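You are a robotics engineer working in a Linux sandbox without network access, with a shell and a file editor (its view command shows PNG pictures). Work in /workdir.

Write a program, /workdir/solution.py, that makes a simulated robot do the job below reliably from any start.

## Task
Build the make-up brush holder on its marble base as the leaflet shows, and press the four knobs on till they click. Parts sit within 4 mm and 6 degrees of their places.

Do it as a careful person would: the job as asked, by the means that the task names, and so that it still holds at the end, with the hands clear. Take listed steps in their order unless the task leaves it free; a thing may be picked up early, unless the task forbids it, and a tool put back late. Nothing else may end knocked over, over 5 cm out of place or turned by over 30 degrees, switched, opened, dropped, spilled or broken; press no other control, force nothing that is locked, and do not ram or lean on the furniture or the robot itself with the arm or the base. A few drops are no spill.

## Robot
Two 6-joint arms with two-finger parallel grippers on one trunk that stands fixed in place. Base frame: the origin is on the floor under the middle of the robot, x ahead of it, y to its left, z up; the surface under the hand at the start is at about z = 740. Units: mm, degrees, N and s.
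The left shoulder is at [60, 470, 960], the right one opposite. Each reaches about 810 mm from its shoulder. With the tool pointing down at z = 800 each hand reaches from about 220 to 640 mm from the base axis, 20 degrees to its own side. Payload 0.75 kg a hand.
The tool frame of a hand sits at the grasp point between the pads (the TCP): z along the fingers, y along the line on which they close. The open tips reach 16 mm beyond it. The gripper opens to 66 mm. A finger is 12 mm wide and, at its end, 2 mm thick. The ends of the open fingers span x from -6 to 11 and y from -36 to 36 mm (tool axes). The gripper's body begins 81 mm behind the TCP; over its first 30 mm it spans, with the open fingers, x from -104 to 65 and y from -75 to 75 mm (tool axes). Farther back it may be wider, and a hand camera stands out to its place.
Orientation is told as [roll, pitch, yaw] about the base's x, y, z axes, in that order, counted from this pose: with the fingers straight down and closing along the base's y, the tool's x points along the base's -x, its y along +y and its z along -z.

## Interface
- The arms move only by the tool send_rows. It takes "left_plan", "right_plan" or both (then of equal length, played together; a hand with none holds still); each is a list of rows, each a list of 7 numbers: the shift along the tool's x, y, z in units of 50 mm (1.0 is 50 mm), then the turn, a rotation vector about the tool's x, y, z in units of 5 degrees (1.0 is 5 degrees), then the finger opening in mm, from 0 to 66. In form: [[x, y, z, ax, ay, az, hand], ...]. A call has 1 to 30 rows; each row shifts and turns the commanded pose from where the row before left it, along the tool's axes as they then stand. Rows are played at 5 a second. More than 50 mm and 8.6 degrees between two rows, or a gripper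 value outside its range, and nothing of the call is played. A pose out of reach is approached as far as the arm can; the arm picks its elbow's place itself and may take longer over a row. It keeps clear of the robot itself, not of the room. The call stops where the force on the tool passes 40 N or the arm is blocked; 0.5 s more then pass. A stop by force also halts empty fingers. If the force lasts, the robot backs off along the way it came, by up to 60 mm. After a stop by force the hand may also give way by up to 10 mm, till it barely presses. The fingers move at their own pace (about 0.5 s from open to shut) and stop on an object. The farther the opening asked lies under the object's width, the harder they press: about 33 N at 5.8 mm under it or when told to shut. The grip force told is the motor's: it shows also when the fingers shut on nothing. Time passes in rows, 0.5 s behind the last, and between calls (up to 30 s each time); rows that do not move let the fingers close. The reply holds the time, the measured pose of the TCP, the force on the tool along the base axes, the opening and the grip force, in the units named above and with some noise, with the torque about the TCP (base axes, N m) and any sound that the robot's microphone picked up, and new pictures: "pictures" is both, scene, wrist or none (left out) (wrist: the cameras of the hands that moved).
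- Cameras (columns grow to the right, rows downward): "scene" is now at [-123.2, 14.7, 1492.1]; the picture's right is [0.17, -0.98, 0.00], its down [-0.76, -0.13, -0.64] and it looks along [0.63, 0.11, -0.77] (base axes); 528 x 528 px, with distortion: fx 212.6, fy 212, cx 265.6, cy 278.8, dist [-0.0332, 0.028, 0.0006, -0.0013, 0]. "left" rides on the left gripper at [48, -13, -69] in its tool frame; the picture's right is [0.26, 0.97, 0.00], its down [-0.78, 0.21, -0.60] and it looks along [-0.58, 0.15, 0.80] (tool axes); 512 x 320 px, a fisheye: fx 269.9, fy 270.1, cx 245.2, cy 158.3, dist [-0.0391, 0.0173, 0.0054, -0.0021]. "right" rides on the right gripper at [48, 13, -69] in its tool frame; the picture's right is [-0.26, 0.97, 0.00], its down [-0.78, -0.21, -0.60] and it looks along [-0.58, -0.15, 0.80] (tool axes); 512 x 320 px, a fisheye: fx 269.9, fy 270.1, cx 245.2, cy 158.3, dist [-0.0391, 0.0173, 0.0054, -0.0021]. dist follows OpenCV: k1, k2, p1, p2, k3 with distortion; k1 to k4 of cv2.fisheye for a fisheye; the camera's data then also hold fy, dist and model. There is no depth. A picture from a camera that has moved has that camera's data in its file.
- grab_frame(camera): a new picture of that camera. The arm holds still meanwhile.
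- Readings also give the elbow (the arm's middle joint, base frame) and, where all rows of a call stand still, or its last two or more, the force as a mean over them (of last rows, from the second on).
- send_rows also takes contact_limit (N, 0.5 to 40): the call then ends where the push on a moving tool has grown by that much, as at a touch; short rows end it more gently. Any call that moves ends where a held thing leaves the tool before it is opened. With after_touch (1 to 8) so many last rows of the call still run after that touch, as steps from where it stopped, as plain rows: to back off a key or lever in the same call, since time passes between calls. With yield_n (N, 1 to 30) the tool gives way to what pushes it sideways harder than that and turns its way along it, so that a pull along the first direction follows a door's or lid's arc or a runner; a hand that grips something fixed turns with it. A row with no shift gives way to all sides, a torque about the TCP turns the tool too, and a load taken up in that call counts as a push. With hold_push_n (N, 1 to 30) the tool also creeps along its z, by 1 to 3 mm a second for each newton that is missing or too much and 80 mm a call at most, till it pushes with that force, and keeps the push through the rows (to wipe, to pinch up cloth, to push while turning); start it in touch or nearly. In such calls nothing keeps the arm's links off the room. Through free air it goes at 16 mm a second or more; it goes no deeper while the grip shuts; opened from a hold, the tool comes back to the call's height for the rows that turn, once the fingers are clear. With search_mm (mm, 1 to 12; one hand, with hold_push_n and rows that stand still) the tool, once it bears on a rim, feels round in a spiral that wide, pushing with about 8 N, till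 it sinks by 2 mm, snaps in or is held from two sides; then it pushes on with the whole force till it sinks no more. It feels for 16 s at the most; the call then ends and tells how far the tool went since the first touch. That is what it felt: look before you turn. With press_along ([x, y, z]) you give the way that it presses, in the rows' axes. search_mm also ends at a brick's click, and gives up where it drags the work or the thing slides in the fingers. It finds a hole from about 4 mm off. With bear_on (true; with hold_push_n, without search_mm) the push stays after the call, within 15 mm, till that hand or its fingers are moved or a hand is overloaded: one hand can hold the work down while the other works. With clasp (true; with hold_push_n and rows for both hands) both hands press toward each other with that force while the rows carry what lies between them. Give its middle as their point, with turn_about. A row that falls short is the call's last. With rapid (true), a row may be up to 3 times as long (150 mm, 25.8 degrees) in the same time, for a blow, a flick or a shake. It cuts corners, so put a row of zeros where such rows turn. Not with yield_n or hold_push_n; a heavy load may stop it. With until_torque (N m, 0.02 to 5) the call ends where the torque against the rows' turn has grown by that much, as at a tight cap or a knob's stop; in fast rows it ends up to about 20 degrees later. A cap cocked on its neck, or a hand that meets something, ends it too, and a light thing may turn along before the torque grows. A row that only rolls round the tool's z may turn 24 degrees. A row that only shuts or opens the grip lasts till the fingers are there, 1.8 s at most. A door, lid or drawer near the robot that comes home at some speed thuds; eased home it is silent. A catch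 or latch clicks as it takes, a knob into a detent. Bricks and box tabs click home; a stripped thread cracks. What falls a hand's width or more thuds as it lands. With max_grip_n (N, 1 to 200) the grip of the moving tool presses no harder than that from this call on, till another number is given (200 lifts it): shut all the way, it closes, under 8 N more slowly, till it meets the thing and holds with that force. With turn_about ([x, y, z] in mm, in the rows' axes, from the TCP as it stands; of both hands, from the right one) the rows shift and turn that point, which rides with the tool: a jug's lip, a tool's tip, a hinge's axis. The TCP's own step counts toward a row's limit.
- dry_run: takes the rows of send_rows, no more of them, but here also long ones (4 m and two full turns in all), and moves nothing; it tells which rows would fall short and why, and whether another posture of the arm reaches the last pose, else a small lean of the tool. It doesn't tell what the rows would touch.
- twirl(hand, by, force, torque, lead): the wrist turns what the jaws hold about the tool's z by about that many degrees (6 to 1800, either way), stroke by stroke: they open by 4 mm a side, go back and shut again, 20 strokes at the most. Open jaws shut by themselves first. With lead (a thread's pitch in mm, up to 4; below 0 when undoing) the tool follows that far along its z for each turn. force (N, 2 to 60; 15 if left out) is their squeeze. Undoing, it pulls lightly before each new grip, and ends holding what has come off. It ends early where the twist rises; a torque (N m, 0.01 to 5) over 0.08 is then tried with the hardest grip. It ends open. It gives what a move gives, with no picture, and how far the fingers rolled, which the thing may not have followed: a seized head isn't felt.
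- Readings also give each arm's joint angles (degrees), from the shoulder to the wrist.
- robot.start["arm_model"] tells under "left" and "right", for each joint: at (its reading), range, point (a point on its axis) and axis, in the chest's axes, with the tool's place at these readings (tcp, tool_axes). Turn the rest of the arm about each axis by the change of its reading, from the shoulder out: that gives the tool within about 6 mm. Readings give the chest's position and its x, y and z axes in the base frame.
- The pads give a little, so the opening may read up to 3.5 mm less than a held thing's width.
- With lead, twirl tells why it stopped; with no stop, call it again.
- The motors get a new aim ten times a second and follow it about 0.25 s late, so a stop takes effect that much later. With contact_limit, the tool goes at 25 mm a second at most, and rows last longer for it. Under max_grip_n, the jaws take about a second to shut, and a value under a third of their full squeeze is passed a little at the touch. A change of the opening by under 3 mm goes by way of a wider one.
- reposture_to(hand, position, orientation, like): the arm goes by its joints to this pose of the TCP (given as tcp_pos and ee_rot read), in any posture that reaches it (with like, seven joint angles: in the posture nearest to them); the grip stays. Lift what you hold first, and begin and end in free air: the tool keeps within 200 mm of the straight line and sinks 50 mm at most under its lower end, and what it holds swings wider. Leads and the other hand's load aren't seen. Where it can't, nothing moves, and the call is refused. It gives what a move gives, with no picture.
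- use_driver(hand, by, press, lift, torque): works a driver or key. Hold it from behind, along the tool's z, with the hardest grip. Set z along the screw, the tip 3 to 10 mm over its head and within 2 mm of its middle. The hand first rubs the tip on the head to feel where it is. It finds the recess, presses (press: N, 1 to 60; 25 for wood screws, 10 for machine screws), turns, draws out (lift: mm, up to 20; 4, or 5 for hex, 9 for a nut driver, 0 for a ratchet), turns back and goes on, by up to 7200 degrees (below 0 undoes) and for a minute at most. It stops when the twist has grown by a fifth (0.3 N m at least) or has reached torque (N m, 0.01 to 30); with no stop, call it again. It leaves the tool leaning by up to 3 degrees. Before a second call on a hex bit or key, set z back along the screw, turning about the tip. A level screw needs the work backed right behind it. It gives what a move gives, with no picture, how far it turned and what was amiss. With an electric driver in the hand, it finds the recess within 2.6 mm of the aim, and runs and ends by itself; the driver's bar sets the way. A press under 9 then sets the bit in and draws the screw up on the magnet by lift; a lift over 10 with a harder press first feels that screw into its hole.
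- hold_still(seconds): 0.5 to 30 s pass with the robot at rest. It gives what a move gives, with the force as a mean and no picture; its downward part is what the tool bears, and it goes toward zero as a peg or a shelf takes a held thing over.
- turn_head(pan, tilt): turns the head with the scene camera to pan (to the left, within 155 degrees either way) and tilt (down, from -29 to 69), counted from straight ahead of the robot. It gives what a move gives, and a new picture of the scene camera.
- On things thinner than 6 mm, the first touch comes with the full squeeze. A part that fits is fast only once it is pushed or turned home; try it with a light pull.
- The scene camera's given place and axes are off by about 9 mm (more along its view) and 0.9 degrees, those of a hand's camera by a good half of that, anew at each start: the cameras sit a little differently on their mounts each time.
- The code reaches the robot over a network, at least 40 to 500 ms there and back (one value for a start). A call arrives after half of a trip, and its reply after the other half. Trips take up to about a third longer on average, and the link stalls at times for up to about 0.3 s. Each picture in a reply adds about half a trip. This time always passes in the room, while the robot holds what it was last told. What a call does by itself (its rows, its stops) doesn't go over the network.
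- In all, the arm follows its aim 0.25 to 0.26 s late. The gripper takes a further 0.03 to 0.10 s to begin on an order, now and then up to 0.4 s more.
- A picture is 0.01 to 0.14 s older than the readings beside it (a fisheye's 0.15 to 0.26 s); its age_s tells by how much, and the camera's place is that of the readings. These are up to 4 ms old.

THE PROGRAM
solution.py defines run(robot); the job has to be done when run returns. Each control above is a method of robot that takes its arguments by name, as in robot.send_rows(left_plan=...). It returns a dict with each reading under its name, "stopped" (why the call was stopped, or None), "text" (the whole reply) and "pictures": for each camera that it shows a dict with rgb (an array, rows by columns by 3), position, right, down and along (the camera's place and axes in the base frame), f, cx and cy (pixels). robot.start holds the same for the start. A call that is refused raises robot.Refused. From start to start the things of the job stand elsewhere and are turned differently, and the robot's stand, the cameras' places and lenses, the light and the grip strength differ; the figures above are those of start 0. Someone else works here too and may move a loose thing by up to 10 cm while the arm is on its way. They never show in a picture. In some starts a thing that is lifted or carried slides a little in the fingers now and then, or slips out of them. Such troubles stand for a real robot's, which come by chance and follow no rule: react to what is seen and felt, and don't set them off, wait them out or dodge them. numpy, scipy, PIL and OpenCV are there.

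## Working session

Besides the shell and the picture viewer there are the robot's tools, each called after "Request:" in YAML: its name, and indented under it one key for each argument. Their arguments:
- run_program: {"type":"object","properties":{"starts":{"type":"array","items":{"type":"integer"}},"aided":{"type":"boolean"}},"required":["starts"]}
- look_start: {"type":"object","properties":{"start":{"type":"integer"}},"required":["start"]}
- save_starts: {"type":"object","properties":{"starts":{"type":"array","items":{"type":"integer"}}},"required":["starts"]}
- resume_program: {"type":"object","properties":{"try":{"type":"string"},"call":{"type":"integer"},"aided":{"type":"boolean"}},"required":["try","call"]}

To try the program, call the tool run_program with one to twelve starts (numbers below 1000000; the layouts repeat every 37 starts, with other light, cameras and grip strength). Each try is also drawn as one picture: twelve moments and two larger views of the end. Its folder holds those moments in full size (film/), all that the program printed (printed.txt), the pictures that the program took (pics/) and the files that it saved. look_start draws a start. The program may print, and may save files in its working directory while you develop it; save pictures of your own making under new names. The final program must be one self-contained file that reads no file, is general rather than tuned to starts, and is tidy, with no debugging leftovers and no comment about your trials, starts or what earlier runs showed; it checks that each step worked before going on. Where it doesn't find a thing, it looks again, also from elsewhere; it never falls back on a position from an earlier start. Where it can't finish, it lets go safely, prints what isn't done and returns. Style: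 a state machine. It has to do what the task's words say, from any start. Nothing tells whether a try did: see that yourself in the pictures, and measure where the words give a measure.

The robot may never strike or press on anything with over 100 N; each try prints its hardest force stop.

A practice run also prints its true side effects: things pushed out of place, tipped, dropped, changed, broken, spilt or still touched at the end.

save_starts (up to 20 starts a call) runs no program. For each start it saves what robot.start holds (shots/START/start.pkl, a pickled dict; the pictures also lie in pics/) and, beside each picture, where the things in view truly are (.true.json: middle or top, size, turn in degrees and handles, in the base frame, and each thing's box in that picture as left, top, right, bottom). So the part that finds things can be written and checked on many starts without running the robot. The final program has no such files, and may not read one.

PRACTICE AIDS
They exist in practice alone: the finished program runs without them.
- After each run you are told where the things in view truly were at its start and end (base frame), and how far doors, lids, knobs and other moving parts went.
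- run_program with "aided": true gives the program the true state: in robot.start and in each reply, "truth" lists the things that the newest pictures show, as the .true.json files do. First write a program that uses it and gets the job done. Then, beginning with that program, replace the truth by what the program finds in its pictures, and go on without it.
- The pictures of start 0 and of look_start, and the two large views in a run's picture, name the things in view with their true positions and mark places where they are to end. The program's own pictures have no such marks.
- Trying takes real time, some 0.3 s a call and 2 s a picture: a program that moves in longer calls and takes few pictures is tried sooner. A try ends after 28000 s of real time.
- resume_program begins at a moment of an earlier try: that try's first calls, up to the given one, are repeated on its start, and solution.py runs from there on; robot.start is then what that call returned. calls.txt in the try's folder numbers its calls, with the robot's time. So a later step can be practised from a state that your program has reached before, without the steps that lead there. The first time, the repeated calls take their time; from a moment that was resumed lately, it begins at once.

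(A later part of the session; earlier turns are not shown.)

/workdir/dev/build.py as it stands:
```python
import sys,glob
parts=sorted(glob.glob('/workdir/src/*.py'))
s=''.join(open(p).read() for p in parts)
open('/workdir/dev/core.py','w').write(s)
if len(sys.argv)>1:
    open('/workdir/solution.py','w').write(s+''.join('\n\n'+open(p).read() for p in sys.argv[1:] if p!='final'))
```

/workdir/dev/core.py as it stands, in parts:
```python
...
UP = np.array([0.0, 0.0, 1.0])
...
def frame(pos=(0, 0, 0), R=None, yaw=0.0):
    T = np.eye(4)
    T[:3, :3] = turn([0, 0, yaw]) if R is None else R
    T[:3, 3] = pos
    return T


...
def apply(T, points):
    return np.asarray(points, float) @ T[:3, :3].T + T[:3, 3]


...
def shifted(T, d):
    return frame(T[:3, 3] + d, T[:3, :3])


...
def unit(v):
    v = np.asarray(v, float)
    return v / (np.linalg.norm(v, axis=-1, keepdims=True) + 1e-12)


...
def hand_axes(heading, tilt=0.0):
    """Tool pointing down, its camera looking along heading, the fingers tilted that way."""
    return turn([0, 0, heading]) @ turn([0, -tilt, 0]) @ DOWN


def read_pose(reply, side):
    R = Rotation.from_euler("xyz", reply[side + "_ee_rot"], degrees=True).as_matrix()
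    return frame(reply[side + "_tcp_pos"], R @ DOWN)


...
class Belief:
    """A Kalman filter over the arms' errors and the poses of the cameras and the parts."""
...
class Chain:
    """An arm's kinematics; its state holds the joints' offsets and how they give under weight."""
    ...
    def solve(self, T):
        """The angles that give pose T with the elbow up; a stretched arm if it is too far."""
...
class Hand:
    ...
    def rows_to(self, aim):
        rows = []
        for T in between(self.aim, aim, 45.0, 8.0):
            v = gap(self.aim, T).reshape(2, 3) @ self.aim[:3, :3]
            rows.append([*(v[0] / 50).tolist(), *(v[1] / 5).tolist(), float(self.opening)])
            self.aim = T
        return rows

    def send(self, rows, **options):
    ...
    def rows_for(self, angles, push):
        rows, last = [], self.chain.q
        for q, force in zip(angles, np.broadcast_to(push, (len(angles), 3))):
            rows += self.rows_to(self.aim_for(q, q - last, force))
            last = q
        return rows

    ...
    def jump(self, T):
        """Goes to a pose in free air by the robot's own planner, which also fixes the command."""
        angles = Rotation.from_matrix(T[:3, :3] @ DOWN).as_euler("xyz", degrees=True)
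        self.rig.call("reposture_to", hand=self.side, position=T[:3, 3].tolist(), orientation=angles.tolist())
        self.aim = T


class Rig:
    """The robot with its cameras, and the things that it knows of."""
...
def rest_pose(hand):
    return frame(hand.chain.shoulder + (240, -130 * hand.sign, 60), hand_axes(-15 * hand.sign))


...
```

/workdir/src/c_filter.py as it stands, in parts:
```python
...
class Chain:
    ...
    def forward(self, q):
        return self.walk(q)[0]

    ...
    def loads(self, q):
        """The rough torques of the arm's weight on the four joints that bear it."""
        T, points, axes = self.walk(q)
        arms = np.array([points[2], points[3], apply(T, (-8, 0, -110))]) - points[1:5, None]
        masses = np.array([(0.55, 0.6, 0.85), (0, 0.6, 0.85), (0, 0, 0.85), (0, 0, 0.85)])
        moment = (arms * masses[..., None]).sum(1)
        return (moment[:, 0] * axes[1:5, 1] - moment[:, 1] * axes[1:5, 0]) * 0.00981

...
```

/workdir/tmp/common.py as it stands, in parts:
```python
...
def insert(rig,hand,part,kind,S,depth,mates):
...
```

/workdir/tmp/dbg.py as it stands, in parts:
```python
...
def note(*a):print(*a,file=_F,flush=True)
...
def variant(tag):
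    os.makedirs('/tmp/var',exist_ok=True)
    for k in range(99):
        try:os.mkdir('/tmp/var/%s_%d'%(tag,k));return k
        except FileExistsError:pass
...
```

View /workdir/runs/016_start19/film.png

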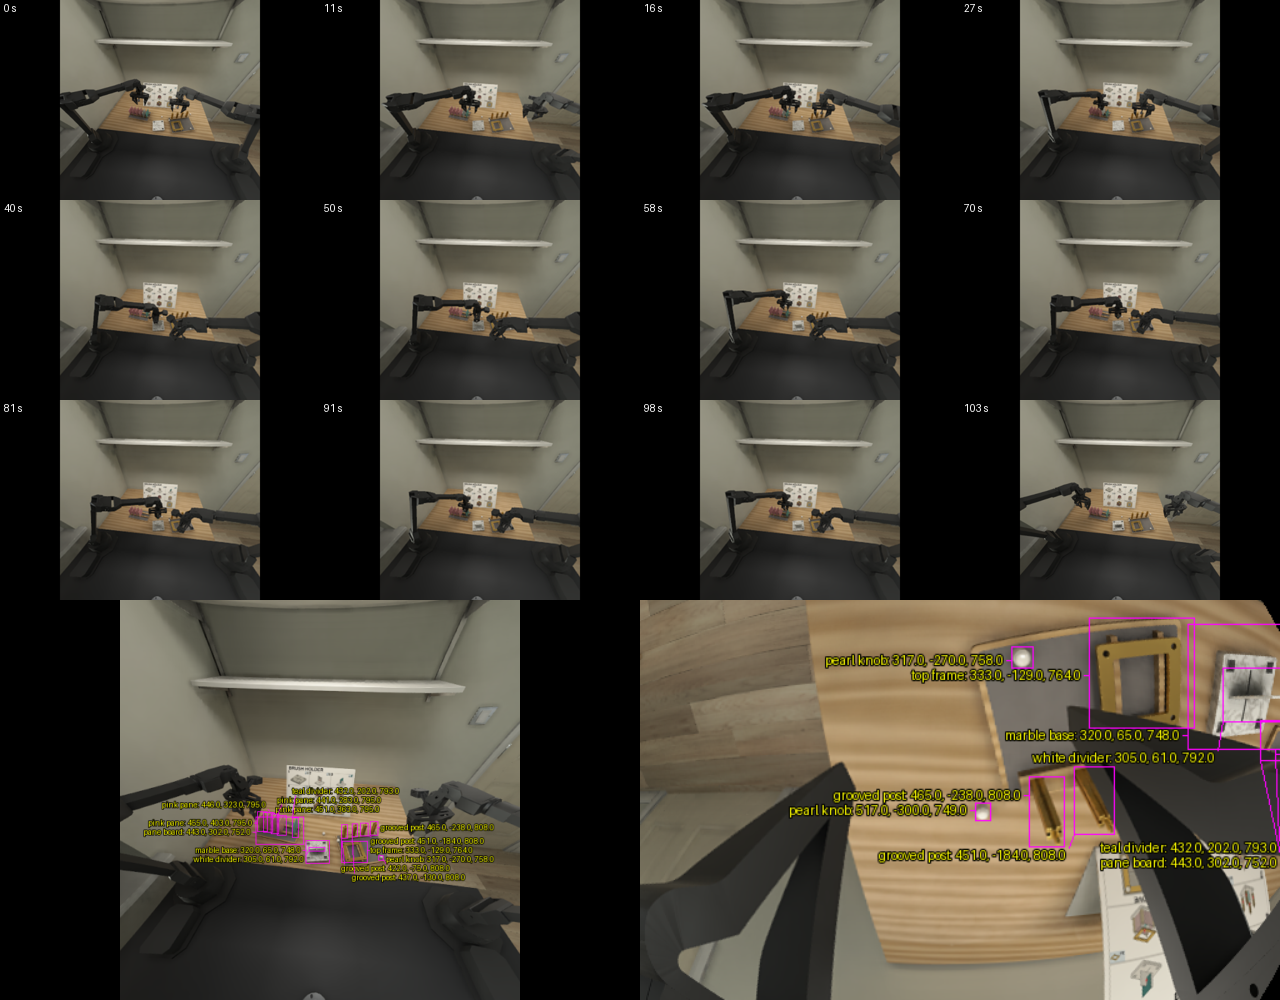

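```bash
cd /workdir && cat dev/mont.py; python dev/mont.py tmp/a.png 2 0.9 runs/016_start19/v006.jpg runs/016_start19/v007.jpg runs/016_start19/v008.jpg runs/016_start19/v009.jpg runs/016_start19/v010.jpg runs/016_start19/v011.jpg; ls runs/016_start19 runs/016_start19/film | head -80 | tr '\n' ' '
```

```text
import sys,cv2,numpy as np
def mont(ims,cols,out):
    h=max(i.shape[0] for i in ims);w=max(i.shape[1] for i in ims)
    rows=(len(ims)+cols-1)//cols
    M=np.zeros((rows*h,cols*w,3),np.uint8)
    for k,i in enumerate(ims):
        r,c=divmod(k,cols);M[r*h:r*h+i.shape[0],c*w:c*w+i.shape[1]]=i
    cv2.imwrite(out,M)
if __name__=='__main__':
    out=sys.argv[1];cols=int(sys.argv[2]);s=float(sys.argv[3])
    ims=[]
    for f in sys.argv[4:]:
        i=cv2.imread(f);i=cv2.resize(i,None,fx=s,fy=s,interpolation=cv2.INTER_CUBIC if s>=1 else cv2.INTER_AREA)
        cv2.putText(i,'/'.join(f.split('/')[-3:])[-34:],(3,14),0,0.45,(0,255,255),1);ims.append(i)
    mont(ims,cols,out)
runs/016_start19: calls.txt ck_0016.pkl ck_0027.pkl ck_0044.pkl ck_0047.pkl ck_0057.pkl ck_0060.pkl ck_0062.pkl ck_0063.pkl ck_0065.pkl ck_0066.pkl ck_0068.pkl ck_0069.pkl ck_0071.pkl ck_0072.pkl ck_0074.pkl ck_0075.pkl ck_0077.pkl film film.png log.pkl log.txt pics printed.txt solution.py v000.jpg v001.jpg v002.jpg v003.jpg v004.jpg v005.jpg v006.jpg v007.jpg v008.jpg v009.jpg v010.jpg v011.jpg v012.jpg v013.jpg v014.jpg v015.jpg v016.jpg v017.jpg v018.jpg v019.jpg v020.jpg v021.jpg v022.jpg v023.jpg v024.jpg v025.jpg v026.jpg v027.jpg v028.jpg  runs/016_start19/film: 00_0s.png 01_11s.png 02_16s.png 03_27s.png 04_40s.png 05_50s.png 06_58s.png 07_70s.png 08_81s.png 09_91s.png 10_98s.png 11_103s.png 
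```

View /workdir/tmp/a.png

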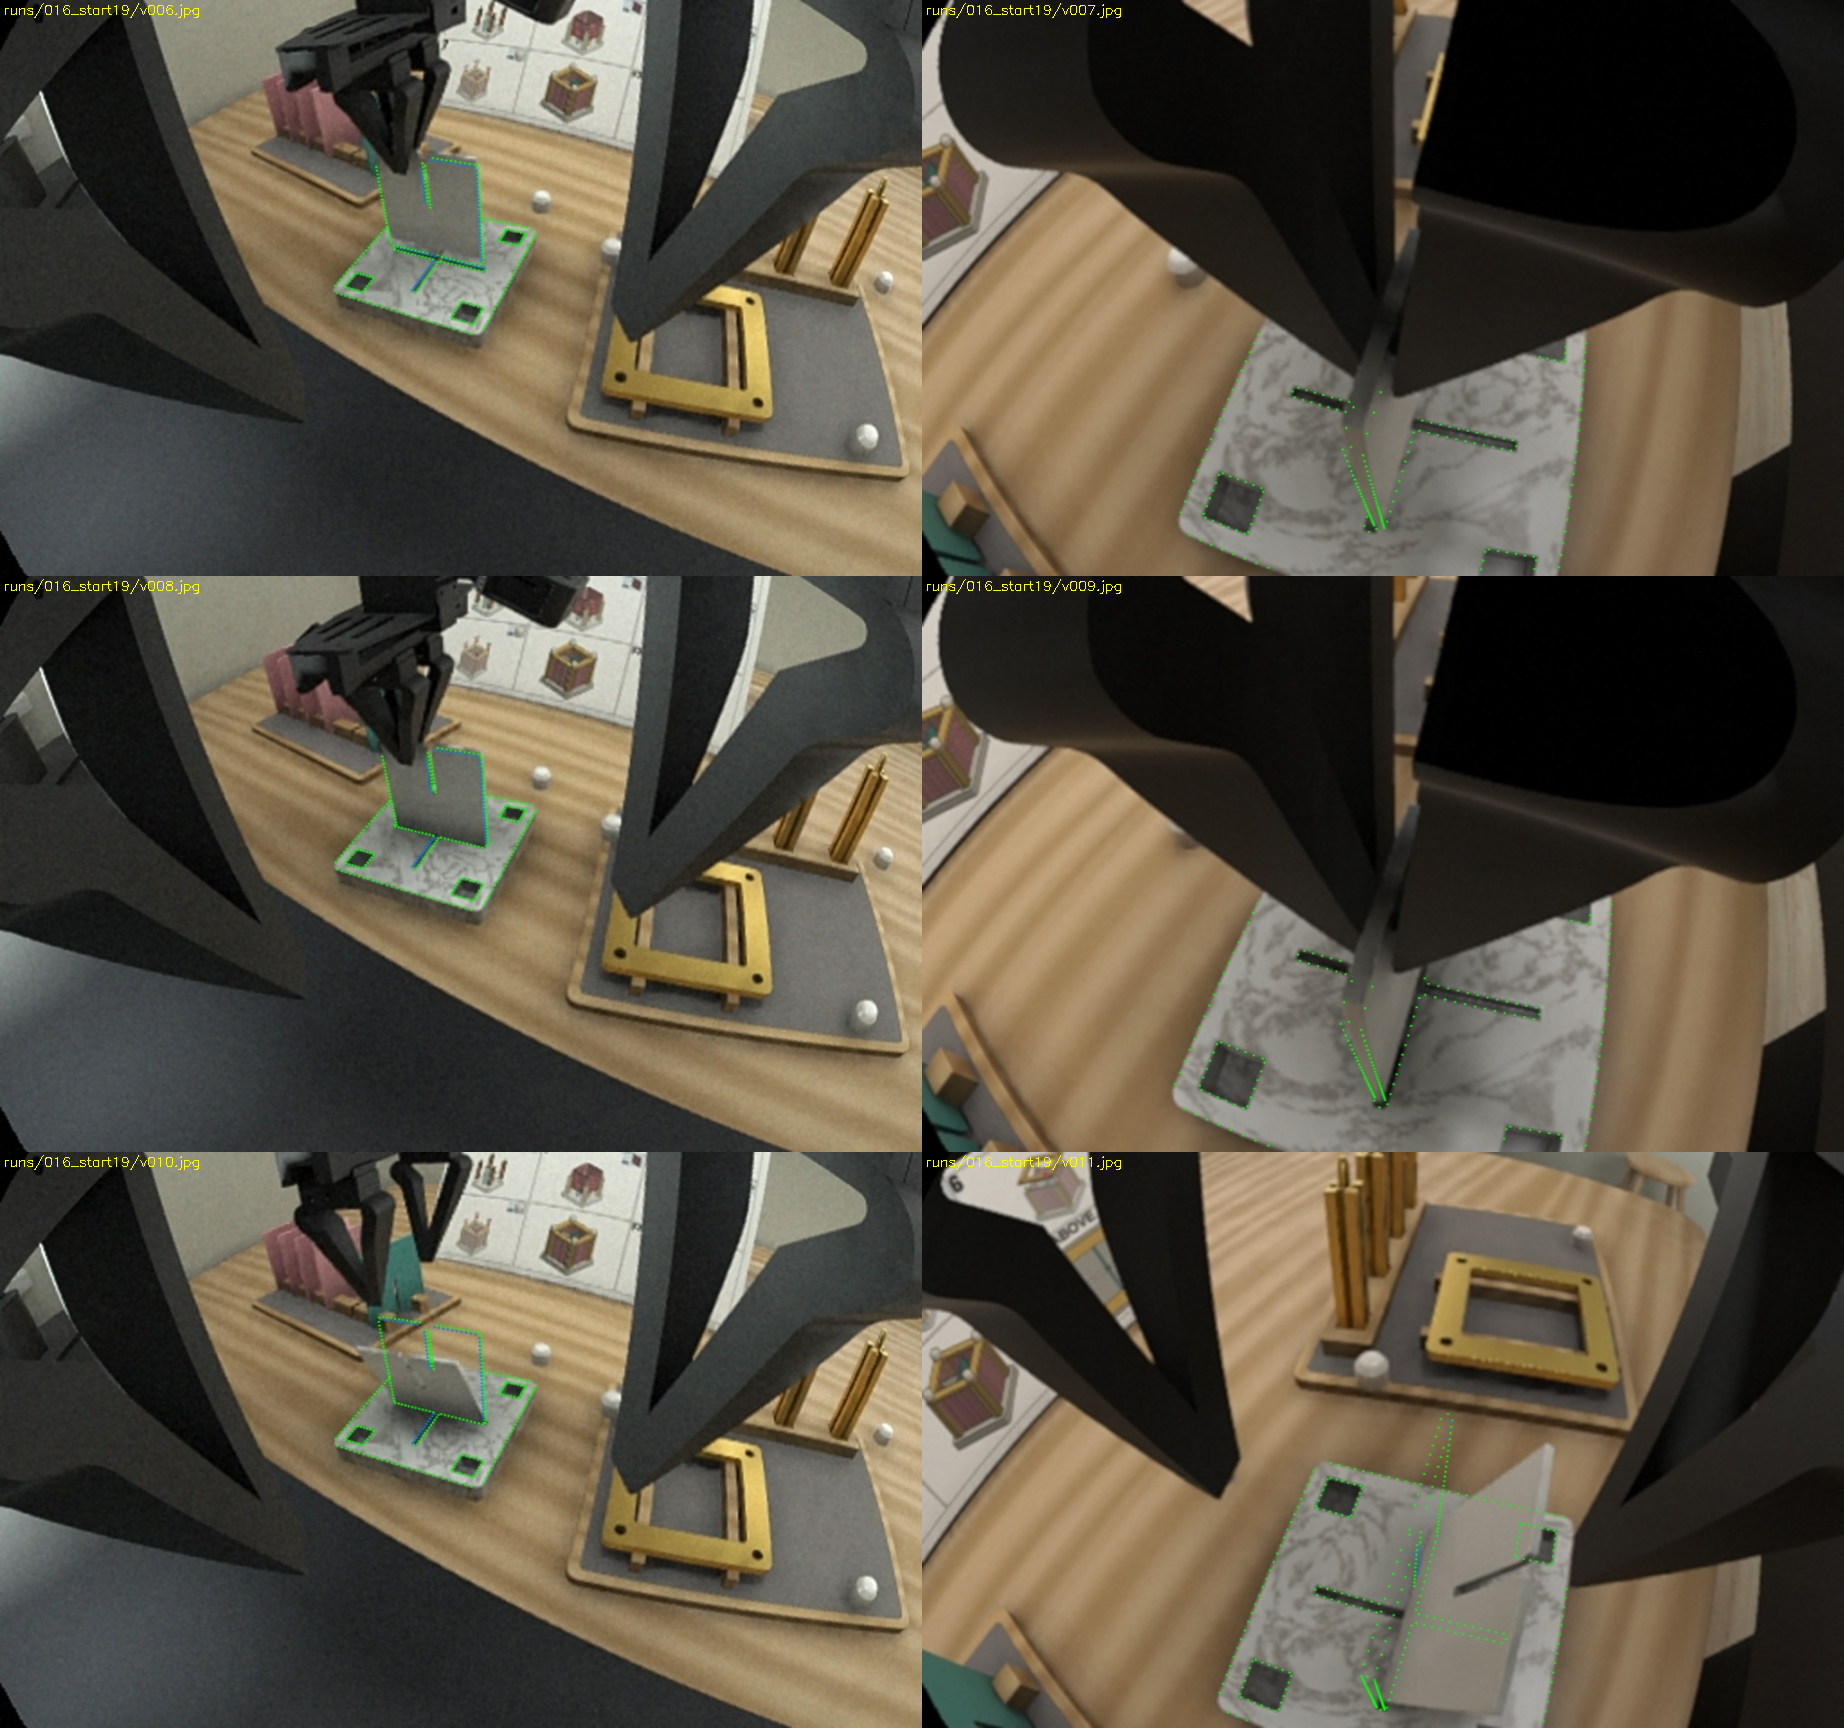

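```bash
cd /workdir && python - <<'E'
import json,glob
f=sorted(glob.glob('shots/19/pics/*.true.json'))
d=json.load(open(f[-1]))
for t in (d if isinstance(d,list) else d.get('things',d)):
    if any(k in str(t) for k in('divider','base')):print(t)
E
python dev/mont.py tmp/a.png 2 0.9 runs/016_start4/v019.jpg runs/016_start4/v020.jpg runs/016_start4/v021.jpg runs/016_start4/v022.jpg runs/016_start0/v021.jpg runs/016_start0/v022.jpg
```

```text
{'name': 'marble base', 'centre': [320.0, 65.0, 748.0], 'size': [120.0, 120.0, 17.0], 'yaw': 10.0, 'tilt': 0, 'foot_top_z': [740.0, 757.0], 'box': [245, 317, 276, 347]}
{'name': 'white divider', 'centre': [437.0, 244.0, 793.0], 'size': [77.0, 3.0, 80.0], 'yaw': -7.0, 'tilt': 2, 'foot_top_z': [753.0, 833.0], 'box': [216, 285, 226, 311]}
{'name': 'teal divider', 'centre': [432.0, 204.0, 793.0], 'size': [77.0, 3.0, 80.0], 'yaw': -7.0, 'tilt': 2, 'foot_top_z': [753.0, 833.0], 'box': [225, 287, 235, 313]}
```

View /workdir/tmp/a.png

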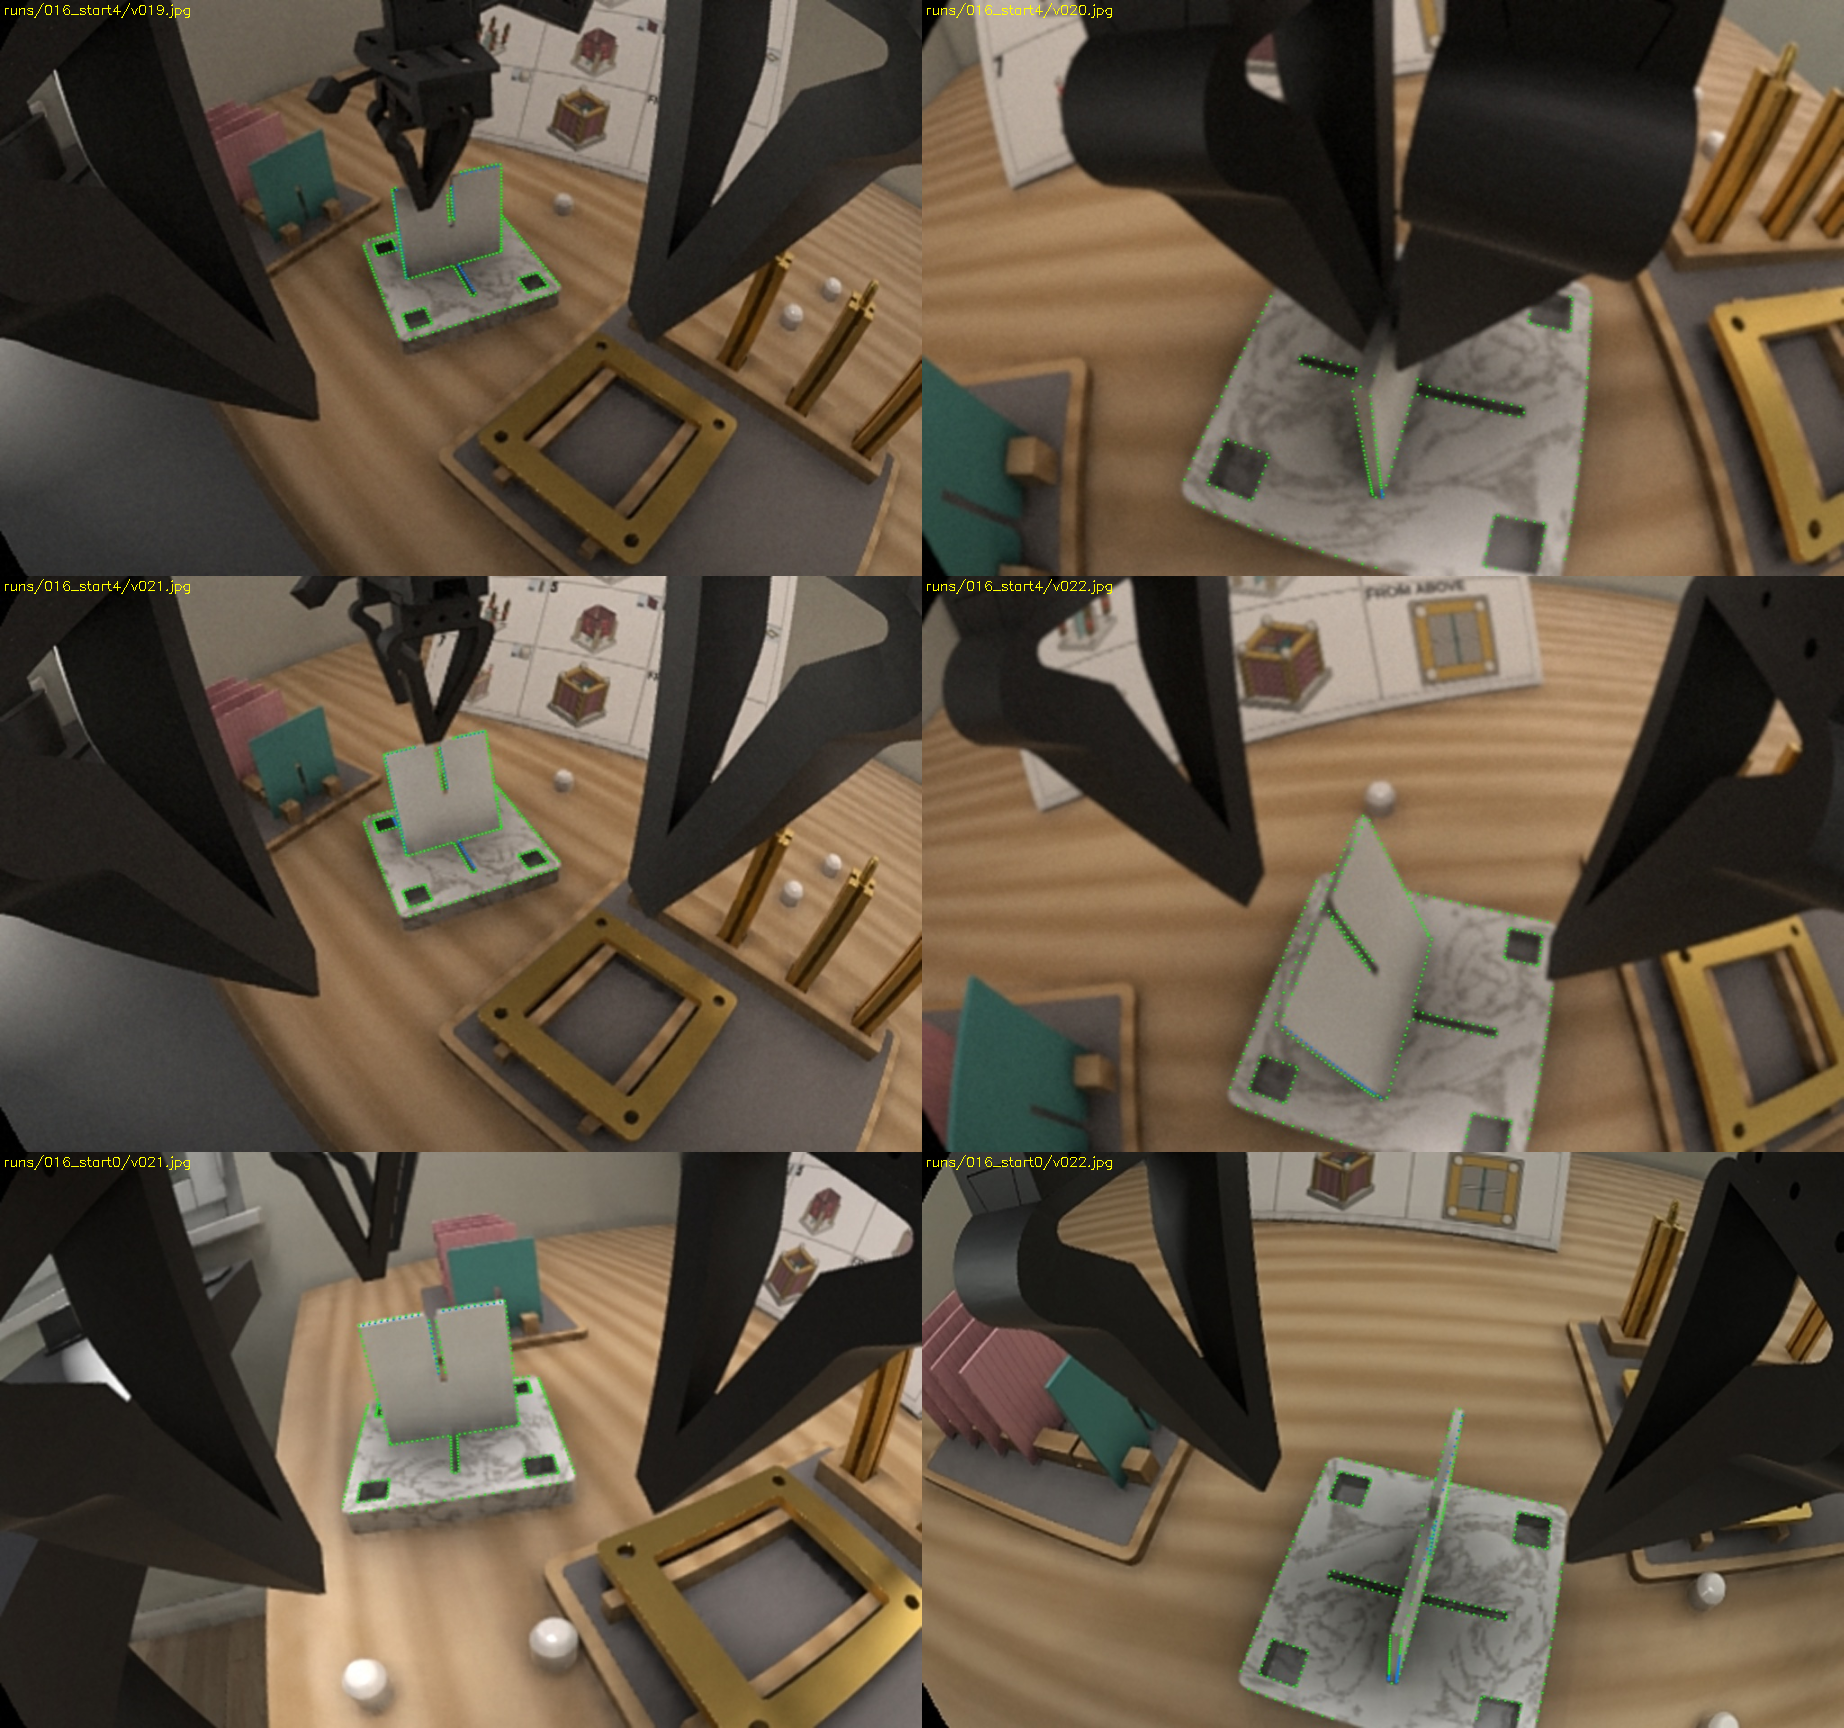

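```bash
cd /workdir && grep -n "" runs/016_start4/log.txt | sed -n 14,48p | cut -c1-200; python dev/mont.py tmp/a.png 2 0.7 runs/016_start0/v005.jpg runs/016_start0/v025.jpg runs/016_start0/v026.jpg runs/016_start0/v027.jpg
```

```text
14:[16 16s] pick knob left [497.9  49.1 740. ] tilt 25
15:       v4 knob hid l!0.07/4 l!0.07/4;
16:[19 20s] TROUBLE Trouble('the knob is not where it was')
17:[19 20s] == recover
18:[22 24s] note_knobs [507.  58.] [ 288. -231.] [ 580. -195.]
19:[22 24s] == survey
20:[22 24s] == place_base
21:       v6 marbl  l:0.88/41; marbl  l:0.79/29;
22:   locate v8 marble base True l:0.86/64 [371.4  60.4 757.1] -112
23:[37 48s] note_knobs [503.  58.] [ 288. -231.] [ 580. -195.] [ 515. -171.]
24:[37 48s] slide_base left goal [360.  50.] -114
25:[37 48s] == survey
26:[37 48s] == place_base
27:[37 48s] == fetch
28:[37 48s] pick white divider left [319.1 249.4 753. ] tilt 0
29:       v9 white  l:0.58/21; white  l:0.53/21 l:0.53/21;
30:[50 64s] == carry
31:       v11 marbl  r:0.91/40 l:0.90/40; white  r:0.36/13 l:0.47/10 r!0.36/13 l:0.48/10 r:0.44/13 l:0.44/10;
32:[53 68s] look [-0.4  1.8 16.7 -0.2  0.3  0. ] [0.5 0.2 0.5]
33:[53 68s] == seat white divider 0
34:[58 72s] hover [ 2.4 -1.6  8.7 -0.2 -4.1 -0.1]
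35:[59 74s] press [ 4.8 -3.4  7.3 -0.5 -4.6 -0.3]
36:       v13 marbl  r:0.88/40 l:0.88/37; white  r:0.35/13 l:0.61/10 r!0.36/13 l:0.61/10 r!0.35/13 l:0.61/10;
37:[60 75s] look [ 4.3 -2.9  7.6 -0.3 -4.6 -0.2] [0.4 0.2 0.4]
38:[60 75s] == seat white divider 1
39:[62 77s] hover [ 2.9 -0.8  8.6 -8.2 -4.  -0.2]
40:[63 78s] press [ 4.3 -1.1  7.2 -8.3 -4.2  0.3]
41:[64 80s] press [ 4.9 -1.   7.3 -8.5 -4.5 -0. ]
42:       v15 marbl  r:0.89/40 l:0.89/38; white  r:0.47/13 l:0.64/10 r:0.47/12 l:0.64/10 r:0.47/12 l:0.64/10;
43:[65 81s] look [ 4.3 -1.3  7.3 -8.8 -4.1 -0.1] [0.4 0.2 0.4]
44:[65 81s] == seat white divider 2
45:[70 86s] hover [ 3.4 -1.7  9.5 -0.  -4.1 -0. ]
46:[71 87s] press [ 3.5 -2.7  7.2 -0.2 -4.1 -0.3]
47:       v17 marbl  r:0.88/40 l:0.89/37; white  r:0.35/13 l:0.62/9 r!0.35/13 l:0.60/9 r!0.35/13 l:0.59/9;
48:[72 88s] look [ 3.3 -2.5  7.3  0.2 -3.8 -0.2] [0.4 0.2 0.4]
```

View /workdir/tmp/a.png

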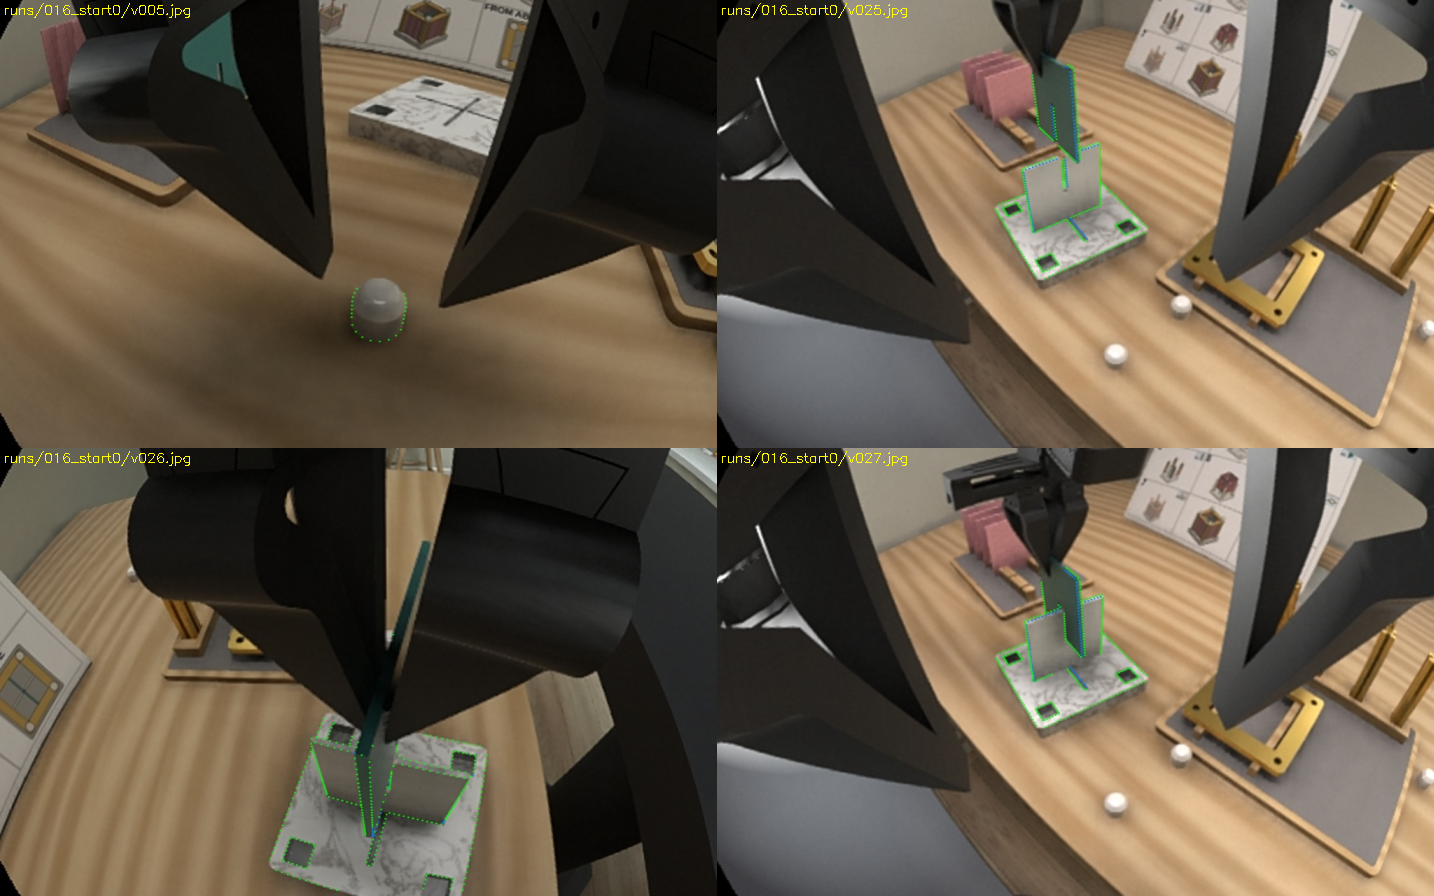

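```bash
cd /workdir && python dev/build.py && cat > tmp/j.py <<'E'
import sys,pickle;sys.path.insert(0,'dev')
from core import *
np.set_printoptions(precision=2,suppress=True,linewidth=200)
run,side,a,b=sys.argv[1],sys.argv[2],int(sys.argv[3]),int(sys.argv[4])
L=pickle.load(open(f'runs/{run}/log.pkl','rb'))
ch=Chain(Belief(),np.array([60,470*(1 if side=='left' else -1),960.]))
for e in L:
    if a<=e['n']<=b:
        q=ch.solve(read_pose(e['reply'],side));qa=ch.solve(e['aim'][side])
        print(e['n'],len(e['args'].get(side+'_plan',[])),'q',q,'aim-q',qa-q,'p',e['pose'][side][:3,3],'F',np.array(e['reply'][side+'_ft_force']))
E
python tmp/j.py 016_start4 left 53 78
```

```text
53 1 q [-52.97  36.17  77.75  -0.66  65.51 -29.4 ] aim-q [-0.16 -0.39  0.07  0.03 -0.29  0.13] p [358.37  67.35 845.73] F [0.  1.1 1.8]
54 2 q [-54.19  34.28  82.69   1.95  59.03 -31.51] aim-q [-0.18 -1.87  0.03  0.35 -0.44 -0.72] p [356.33  67.26 839.14] F [  8.7 -11.7  -4.1]
55 1 q [-54.27  34.55  82.61   2.25  58.52 -32.25] aim-q [-0.09 -0.33 -0.55  0.04  0.07  0.02] p [357.43  65.95 837.32] F [-5.8  8.8  1. ]
56 1 q [-54.43  34.72  82.39   2.32  58.84 -32.24] aim-q [ 0.12 -1.37  0.09 -0.23  0.05  0.36] p [356.43  65.47 836.83] F [ 5.2 -6.2 -1.3]
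57 1 q [-54.42  34.23  83.14   2.15  58.62 -32.06] aim-q [ 0.21 -1.78 -0.43 -0.09 -0.    0.18] p [354.54  67.26 837.53] F [  9.3 -12.1  -3.9]
58 1 q [-54.42  34.48  82.92   2.08  58.32 -32.02] aim-q [ 0.2  -0.25 -1.11  0.13  0.56 -0.02] p [355.42  65.65 836.51] F [-6.8  8.4  0.6]
59 5 q [-54.44  34.65  82.95   2.09  57.52 -31.94] aim-q [ 0.18  0.16 -0.28  0.15  0.12 -0.21] p [356.5   63.73 834.98] F [-3.4  4.5  9.7]
60 1 q [-54.42  34.65  82.96   2.09  57.52 -31.93] aim-q [ 0.16  0.16 -0.29  0.15  0.12 -0.23] p [356.6   63.83 834.98] F [-5.4  7.5  8.5]
61 3 q [-50.53  31.74  88.49  -6.32  51.71 -23.7 ] aim-q [ 0.25 -2.32  0.38 -0.71 -0.28  0.66] p [360.84  74.83 835.37] F [  8.5 -10.2  -4. ]
62 1 q [-50.24  31.49  88.98  -7.16  51.36 -22.78] aim-q [-0.05 -2.06 -0.11  0.13  0.09 -0.27] p [360.4   75.81 835.44] F [  8.6 -11.3  -3.5]
63 3 q [-50.24  31.68  89.    -7.11  50.88 -23.26] aim-q [-0.16 -0.06 -0.26  0.22 -0.15 -0.04] p [361.29  75.09 833.92] F [-3.6  4.3  7.7]
64 7 q [-50.14  31.52  89.34  -7.29  50.4  -22.69] aim-q [ 0.09 -0.36  0.11  0.25 -0.05  0.06] p [361.68  75.37 833.9 ] F [ 2.5 -3.3  7.6]
65 1 q [-50.12  31.53  89.34  -7.3   50.39 -22.67] aim-q [ 0.07 -0.36  0.1   0.25 -0.04  0.04] p [361.78  75.47 833.8 ] F [ 2.1 -2.9  6.3]
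66 4 q [-54.38  34.55  82.7    2.28  58.22 -32.28] aim-q [-0.19 -0.31 -0.78  0.34  0.19 -0.24] p [356.84  65.29 837.05] F [-5.6  9.5 -0.2]
67 1 q [-54.36  34.63  82.62   2.35  58.49 -32.29] aim-q [-0.21 -1.17  0.06  0.26 -0.16 -0.18] p [356.85  66.09 836.66] F [ 3.9 -5.   0. ]
68 1 q [-54.49  34.59  82.81   2.62  58.37 -32.57] aim-q [-0.08 -1.91 -0.01 -0.02 -0.26  0.11] p [356.27  66.39 836.16] F [ 5.8 -8.7 -3.1]
69 1 q [-54.49  34.59  82.83   2.69  58.03 -32.31] aim-q [-0.01 -1.55 -0.71 -0.31  0.1   0.14] p [356.96  65.59 836.15] F [ 0.9 -1.2 -3.6]
70 1 q [-54.52  34.55  82.71   2.53  58.22 -32.35] aim-q [ 0.03 -1.51 -0.66 -0.16  0.19 -0.08] p [356.46  65.09 836.95] F [ 1.6 -1.9 -3.8]
71 5 q [-54.5   34.79  82.79   2.32  57.8  -32.03] aim-q [ 0.01  0.01  0.26  0.19 -0.66 -0.4 ] p [356.34  64.38 834.62] F [ 0.7 -0.1 11.4]
72 1 q [-54.51  34.83  82.71   2.32  57.83 -32.03] aim-q [ 0.02 -0.03  0.33  0.19 -0.69 -0.4 ] p [356.44  64.18 834.62] F [-1.2 -0.9 11.6]
73 3 q [-57.56  37.91  77.09   9.15  64.97 -38.03] aim-q [-0.2  -0.21 -1.    0.31  0.42 -0.17] p [354.4   59.08 836.3 ] F [-5.9 10.2  1.1]
74 4 q [-57.67  38.07  77.23   9.4   64.59 -38.31] aim-q [-0.04  0.02 -0.37  0.07 -0.15  0.08] p [354.31  58.68 834.29] F [-5.1  8.   5.7]
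75 8 q [-57.84  38.72  76.82   9.44  64.5  -38.42] aim-q [-0.12 -0.22 -0.83 -0.05  0.11 -0.01] p [353.79  56.9  830.48] F [-3.8  6.   3.2]
76 30 q [-53.58  36.48  80.57   0.31  60.68 -30.22] aim-q [ 0.32  0.32 -1.45 -0.76  0.76  0.57] p [357.64  66.37 829.93] F [-7.3 10.4  3.7]
77 1 q [-53.34  36.95  79.75  -0.29  61.53 -29.79] aim-q [ 0.07 -0.15 -0.64 -0.16 -0.1   0.15] p [358.3   66.   829.64] F [-7.   9.6  3.3]
78 3 q [-53.33  37.11  79.49  -0.34  61.73 -29.86] aim-q [ 0.12  0.05 -0.58 -0.01 -0.56  0.16] p [358.5   65.5  829.55] F [-8.6 10.8  6.3]
```

```bash
cd /workdir && cat > tmp/e9.py <<'E'
def run(robot):
    ROBOT[0]=robot
    rig=Rig(robot);v=variant('e9')
    hand,T=[(rig.left,frame((356,66,960),hand_axes(-20))),(rig.right,frame((380,20,960),hand_axes(40,25))),(rig.left,frame((330,150,960),hand_axes(-70)))][v%3]
    for h in rig.hands:h.jump(rest_pose(h))
    hand.jump(T);ch=hand.chain;rng=np.random.default_rng(1)
    modes=[None,np.linspace(1.6,.7,8),np.linspace(2.2,.8,8),np.linspace(2,.6,12),np.repeat(np.linspace(1.6,.7,6),2),np.linspace(2,1,6),np.full(8,1.5),np.linspace(3,1,8)]
    for m,A in enumerate(modes):
        E=[]
        for i in range(9):
            X=shifted(T,rng.uniform(-2.5,2.5,3));q=ch.solve(X)
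            if A is None:rows=hand.rows_for([q],np.zeros(3))
            else:
                l=ch.loads(q);sag=np.array([0,.15*l[0],.1*l[1],0,0,0]);fr=np.array([0.08,0.11*abs(l[0]),0.45,0.12,0.15,0.18])
                rows=[]
                for k,a in enumerate([*A,0]):rows+=hand.rows_to(ch.forward(q-sag+fr*a*(-1)**(k//2 if m==4 else k)))
            hand.send(rows)
            d=apply(hand.reading,(0,0,77))-apply(X,(0,0,77));r=unit((T[:3,3]-ch.shoulder)*(1,1,0))
            E.append(np.r_[d@r,d@np.cross(UP,r),d[2],ch.q-q])
        E=np.array(E);np.set_printoptions(precision=2)
        note(m,'sd',E.std(0),'mean',E.mean(0))
E
python dev/build.py tmp/dbg.py tmp/e9.py
```

```text
(no output)
```

Request:
run_program:
  starts: [0,4,19]

```text
start 0: the program ran to its end; ended at 177 s after 75 calls; force stops 0; side effects: none; picture: runs/017_start0/film.png
truly, at the start (base frame, mm): marble base middle [515.0, 76.0, 748.0], turned -106.0 degrees; pink pane middle [472.0, 420.0, 795.0], turned -9.0 degrees; pink pane middle [466.0, 381.0, 795.0], turned -9.0 degrees; pink pane middle [459.0, 341.0, 795.0], turned -9.0 degrees; pink pane middle [453.0, 302.0, 795.0], turned -9.0 degrees; white divider middle [447.0, 262.0, 793.0], turned -9.0 degrees; teal divider middle [441.0, 223.0, 793.0], turned -9.0 degrees; grooved post middle [535.0, -81.0, 808.0], turned -90.0 degrees; grooved post middle [535.0, -137.0, 808.0], turned -90.0 degrees; grooved post middle [535.0, -193.0, 808.0], turned -90.0 degrees; grooved post middle [535.0, -249.0, 808.0], turned -90.0 degrees; top frame middle [435.0, -110.0, 764.0], turned -90.0 degrees; pearl knob middle [681.0, -201.0, 749.0], turned -51.0 degrees; pearl knob middle [498.0, -310.0, 749.0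], turned 68.0 degrees; pearl knob middle [336.0, 92.0, 749.0], turned -127.0 degrees; pearl knob middle [353.0, -81.0, 749.0], turned -77.0 degrees
truly, at the end (base frame, mm): marble base middle [515.0, 76.0, 748.0], turned -106.0 degrees; pink pane middle [472.0, 420.0, 795.0], turned -9.0 degrees; pink pane middle [466.0, 381.0, 795.0], turned -9.0 degrees; pink pane middle [459.0, 341.0, 795.0], turned -9.0 degrees; pink pane middle [453.0, 302.0, 795.0], turned -9.0 degrees; white divider middle [447.0, 262.0, 793.0], turned -9.0 degrees; teal divider middle [441.0, 223.0, 793.0], turned -9.0 degrees; grooved post middle [535.0, -81.0, 808.0], turned -90.0 degrees; grooved post middle [535.0, -137.0, 808.0], turned -90.0 degrees; grooved post middle [535.0, -193.0, 808.0], turned -90.0 degrees; grooved post middle [535.0, -249.0, 808.0], turned -90.0 degrees; top frame middle [435.0, -110.0, 764.0], turned -90.0 degrees; pearl knob middle [681.0, -201.0, 749.0], turned -51.0 degrees; pearl knob middle [498.0, -310.0, 749.0], turned 68.0 degrees; pearl knob middle [336.0, 92.0, 749.0], turned -127.0 degrees; pearl knob middle [353.0, -81.0, 749.0], turned -77.0 degrees

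start 4: the program ran to its end; ended at 191 s after 75 calls; force stops 0; side effects: none; picture: runs/017_start4/film.png
truly, at the start (base frame, mm): marble base middle [401.0, 61.0, 748.0], turned 67.0 degrees; pink pane middle [306.0, 412.0, 795.0], turned 6.0 degrees; pink pane middle [310.0, 372.0, 795.0], turned 6.0 degrees; pink pane middle [314.0, 332.0, 795.0], turned 6.0 degrees; pink pane middle [318.0, 292.0, 795.0], turned 6.0 degrees; white divider middle [322.0, 253.0, 793.0], turned 6.0 degrees; teal divider middle [326.0, 213.0, 793.0], turned 6.0 degrees; grooved post middle [430.0, -88.0, 808.0], turned -91.0 degrees; grooved post middle [429.0, -144.0, 808.0], turned -91.0 degrees; grooved post middle [428.0, -200.0, 808.0], turned -91.0 degrees; grooved post middle [427.0, -256.0, 808.0], turned -91.0 degrees; top frame middle [330.0, -115.0, 764.0], turned -91.0 degrees; pearl knob middle [292.0, -223.0, 758.0], turned 46.0 degrees; pearl knob middle [520.0, -169.0, 749.0], turned -92.0 degrees; pearl knob middle [588.0, -194.0, 749.0], turned 72.0 degrees; post board middle [357.0, -170.0, 751.0], turned -91.0 degrees
truly, at the end (base frame, mm): marble base middle [401.0, 61.0, 748.0], turned 67.0 degrees; pink pane middle [306.0, 412.0, 795.0], turned 6.0 degrees; pink pane middle [310.0, 372.0, 795.0], turned 6.0 degrees; pink pane middle [314.0, 332.0, 795.0], turned 6.0 degrees; pink pane middle [318.0, 292.0, 795.0], turned 6.0 degrees; white divider middle [322.0, 253.0, 793.0], turned 6.0 degrees; teal divider middle [326.0, 213.0, 793.0], turned 6.0 degrees; grooved post middle [430.0, -88.0, 808.0], turned -91.0 degrees; grooved post middle [429.0, -144.0, 808.0], turned -91.0 degrees; grooved post middle [428.0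, -200.0, 808.0], turned -91.0 degrees; grooved post middle [427.0, -256.0, 808.0], turned -91.0 degrees; top frame middle [330.0, -115.0, 764.0], turned -91.0 degrees; pearl knob middle [292.0, -223.0, 758.0], turned 46.0 degrees; pearl knob middle [520.0, -169.0, 749.0], turned -92.0 degrees; pearl knob middle [510.0, 60.0, 749.0], turned -124.0 degrees; pearl knob middle [588.0, -194.0, 749.0], turned 72.0 degrees

start 19: the program ran to its end; ended at 178 s after 75 calls; force stops 0; side effects: none; picture: runs/017_start19/film.png
truly, at the start (base frame, mm): marble base middle [320.0, 65.0, 748.0], turned 10.0 degrees; pink pane middle [455.0, 403.0, 795.0], turned -7.0 degrees; pink pane middle [451.0, 363.0, 795.0], turned -7.0 degrees; pink pane middle [446.0, 323.0, 795.0], turned -7.0 degrees; pink pane middle [441.0, 283.0, 795.0], turned -7.0 degrees; white divider middle [437.0, 244.0, 793.0], turned -7.0 degrees; teal divider middle [432.0, 204.0, 793.0], turned -7.0 degrees; grooved post middle [422.0, -75.0, 808.0], turned -75.0 degrees; grooved post middle [437.0, -130.0, 808.0], turned -75.0 degrees; grooved post middle [451.0, -184.0, 808.0], turned -75.0 degrees; grooved post middle [465.0, -238.0, 808.0], turned -75.0 degrees; top frame middle [333.0, -129.0, 764.0], turned -75.0 degrees; pearl knob middle [440.0, 39.0, 749.0], turned -118.0 degrees; pearl knob middle [317.0, -270.0, 758.0], turned -5.0 degrees; pearl knob middle [395.0, -46.0, 758.0], turned 177.0 degrees; pearl knob middle [517.0, -300.0, 749.0], turned 126.0 degrees
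truly, at the end (base frame, mm): marble base middle [320.0, 65.0, 748.0], turned 10.0 degrees; pink pane middle [455.0, 403.0, 795.0], turned -7.0 degrees; pink pane middle [451.0, 363.0, 795.0], turned -7.0 degrees; pink pane middle [446.0, 323.0, 795.0], turned -7.0 degrees; pink pane middle [441.0, 283.0, 795.0], turned -7.0 degrees; white divider middle [437.0, 244.0, 793.0], turned -7.0 degrees; teal divider middle [432.0, 204.0, 793.0], turned -7.0 degrees; grooved post middle [422.0, -75.0, 808.0], turned -75.0 degrees; grooved post middle [437.0, -130.0, 808.0], turned -75.0 degrees; grooved post middle [451.0, -184.0, 808.0], turned -75.0 degrees; grooved post middle [465.0, -238.0, 808.0], turned -75.0 degrees; top frame middle [333.0, -129.0, 764.0], turned -75.0 degrees; pearl knob middle [440.0, 39.0, 749.0], turned -118.0 degrees; pearl knob middle [317.0, -270.0, 758.0], turned -5.0 degrees; pearl knob middle [395.0, -46.0, 758.0], turned 177.0 degrees; pearl knob middle [517.0, -300.0, 749.0], turned 126.0 degrees
```

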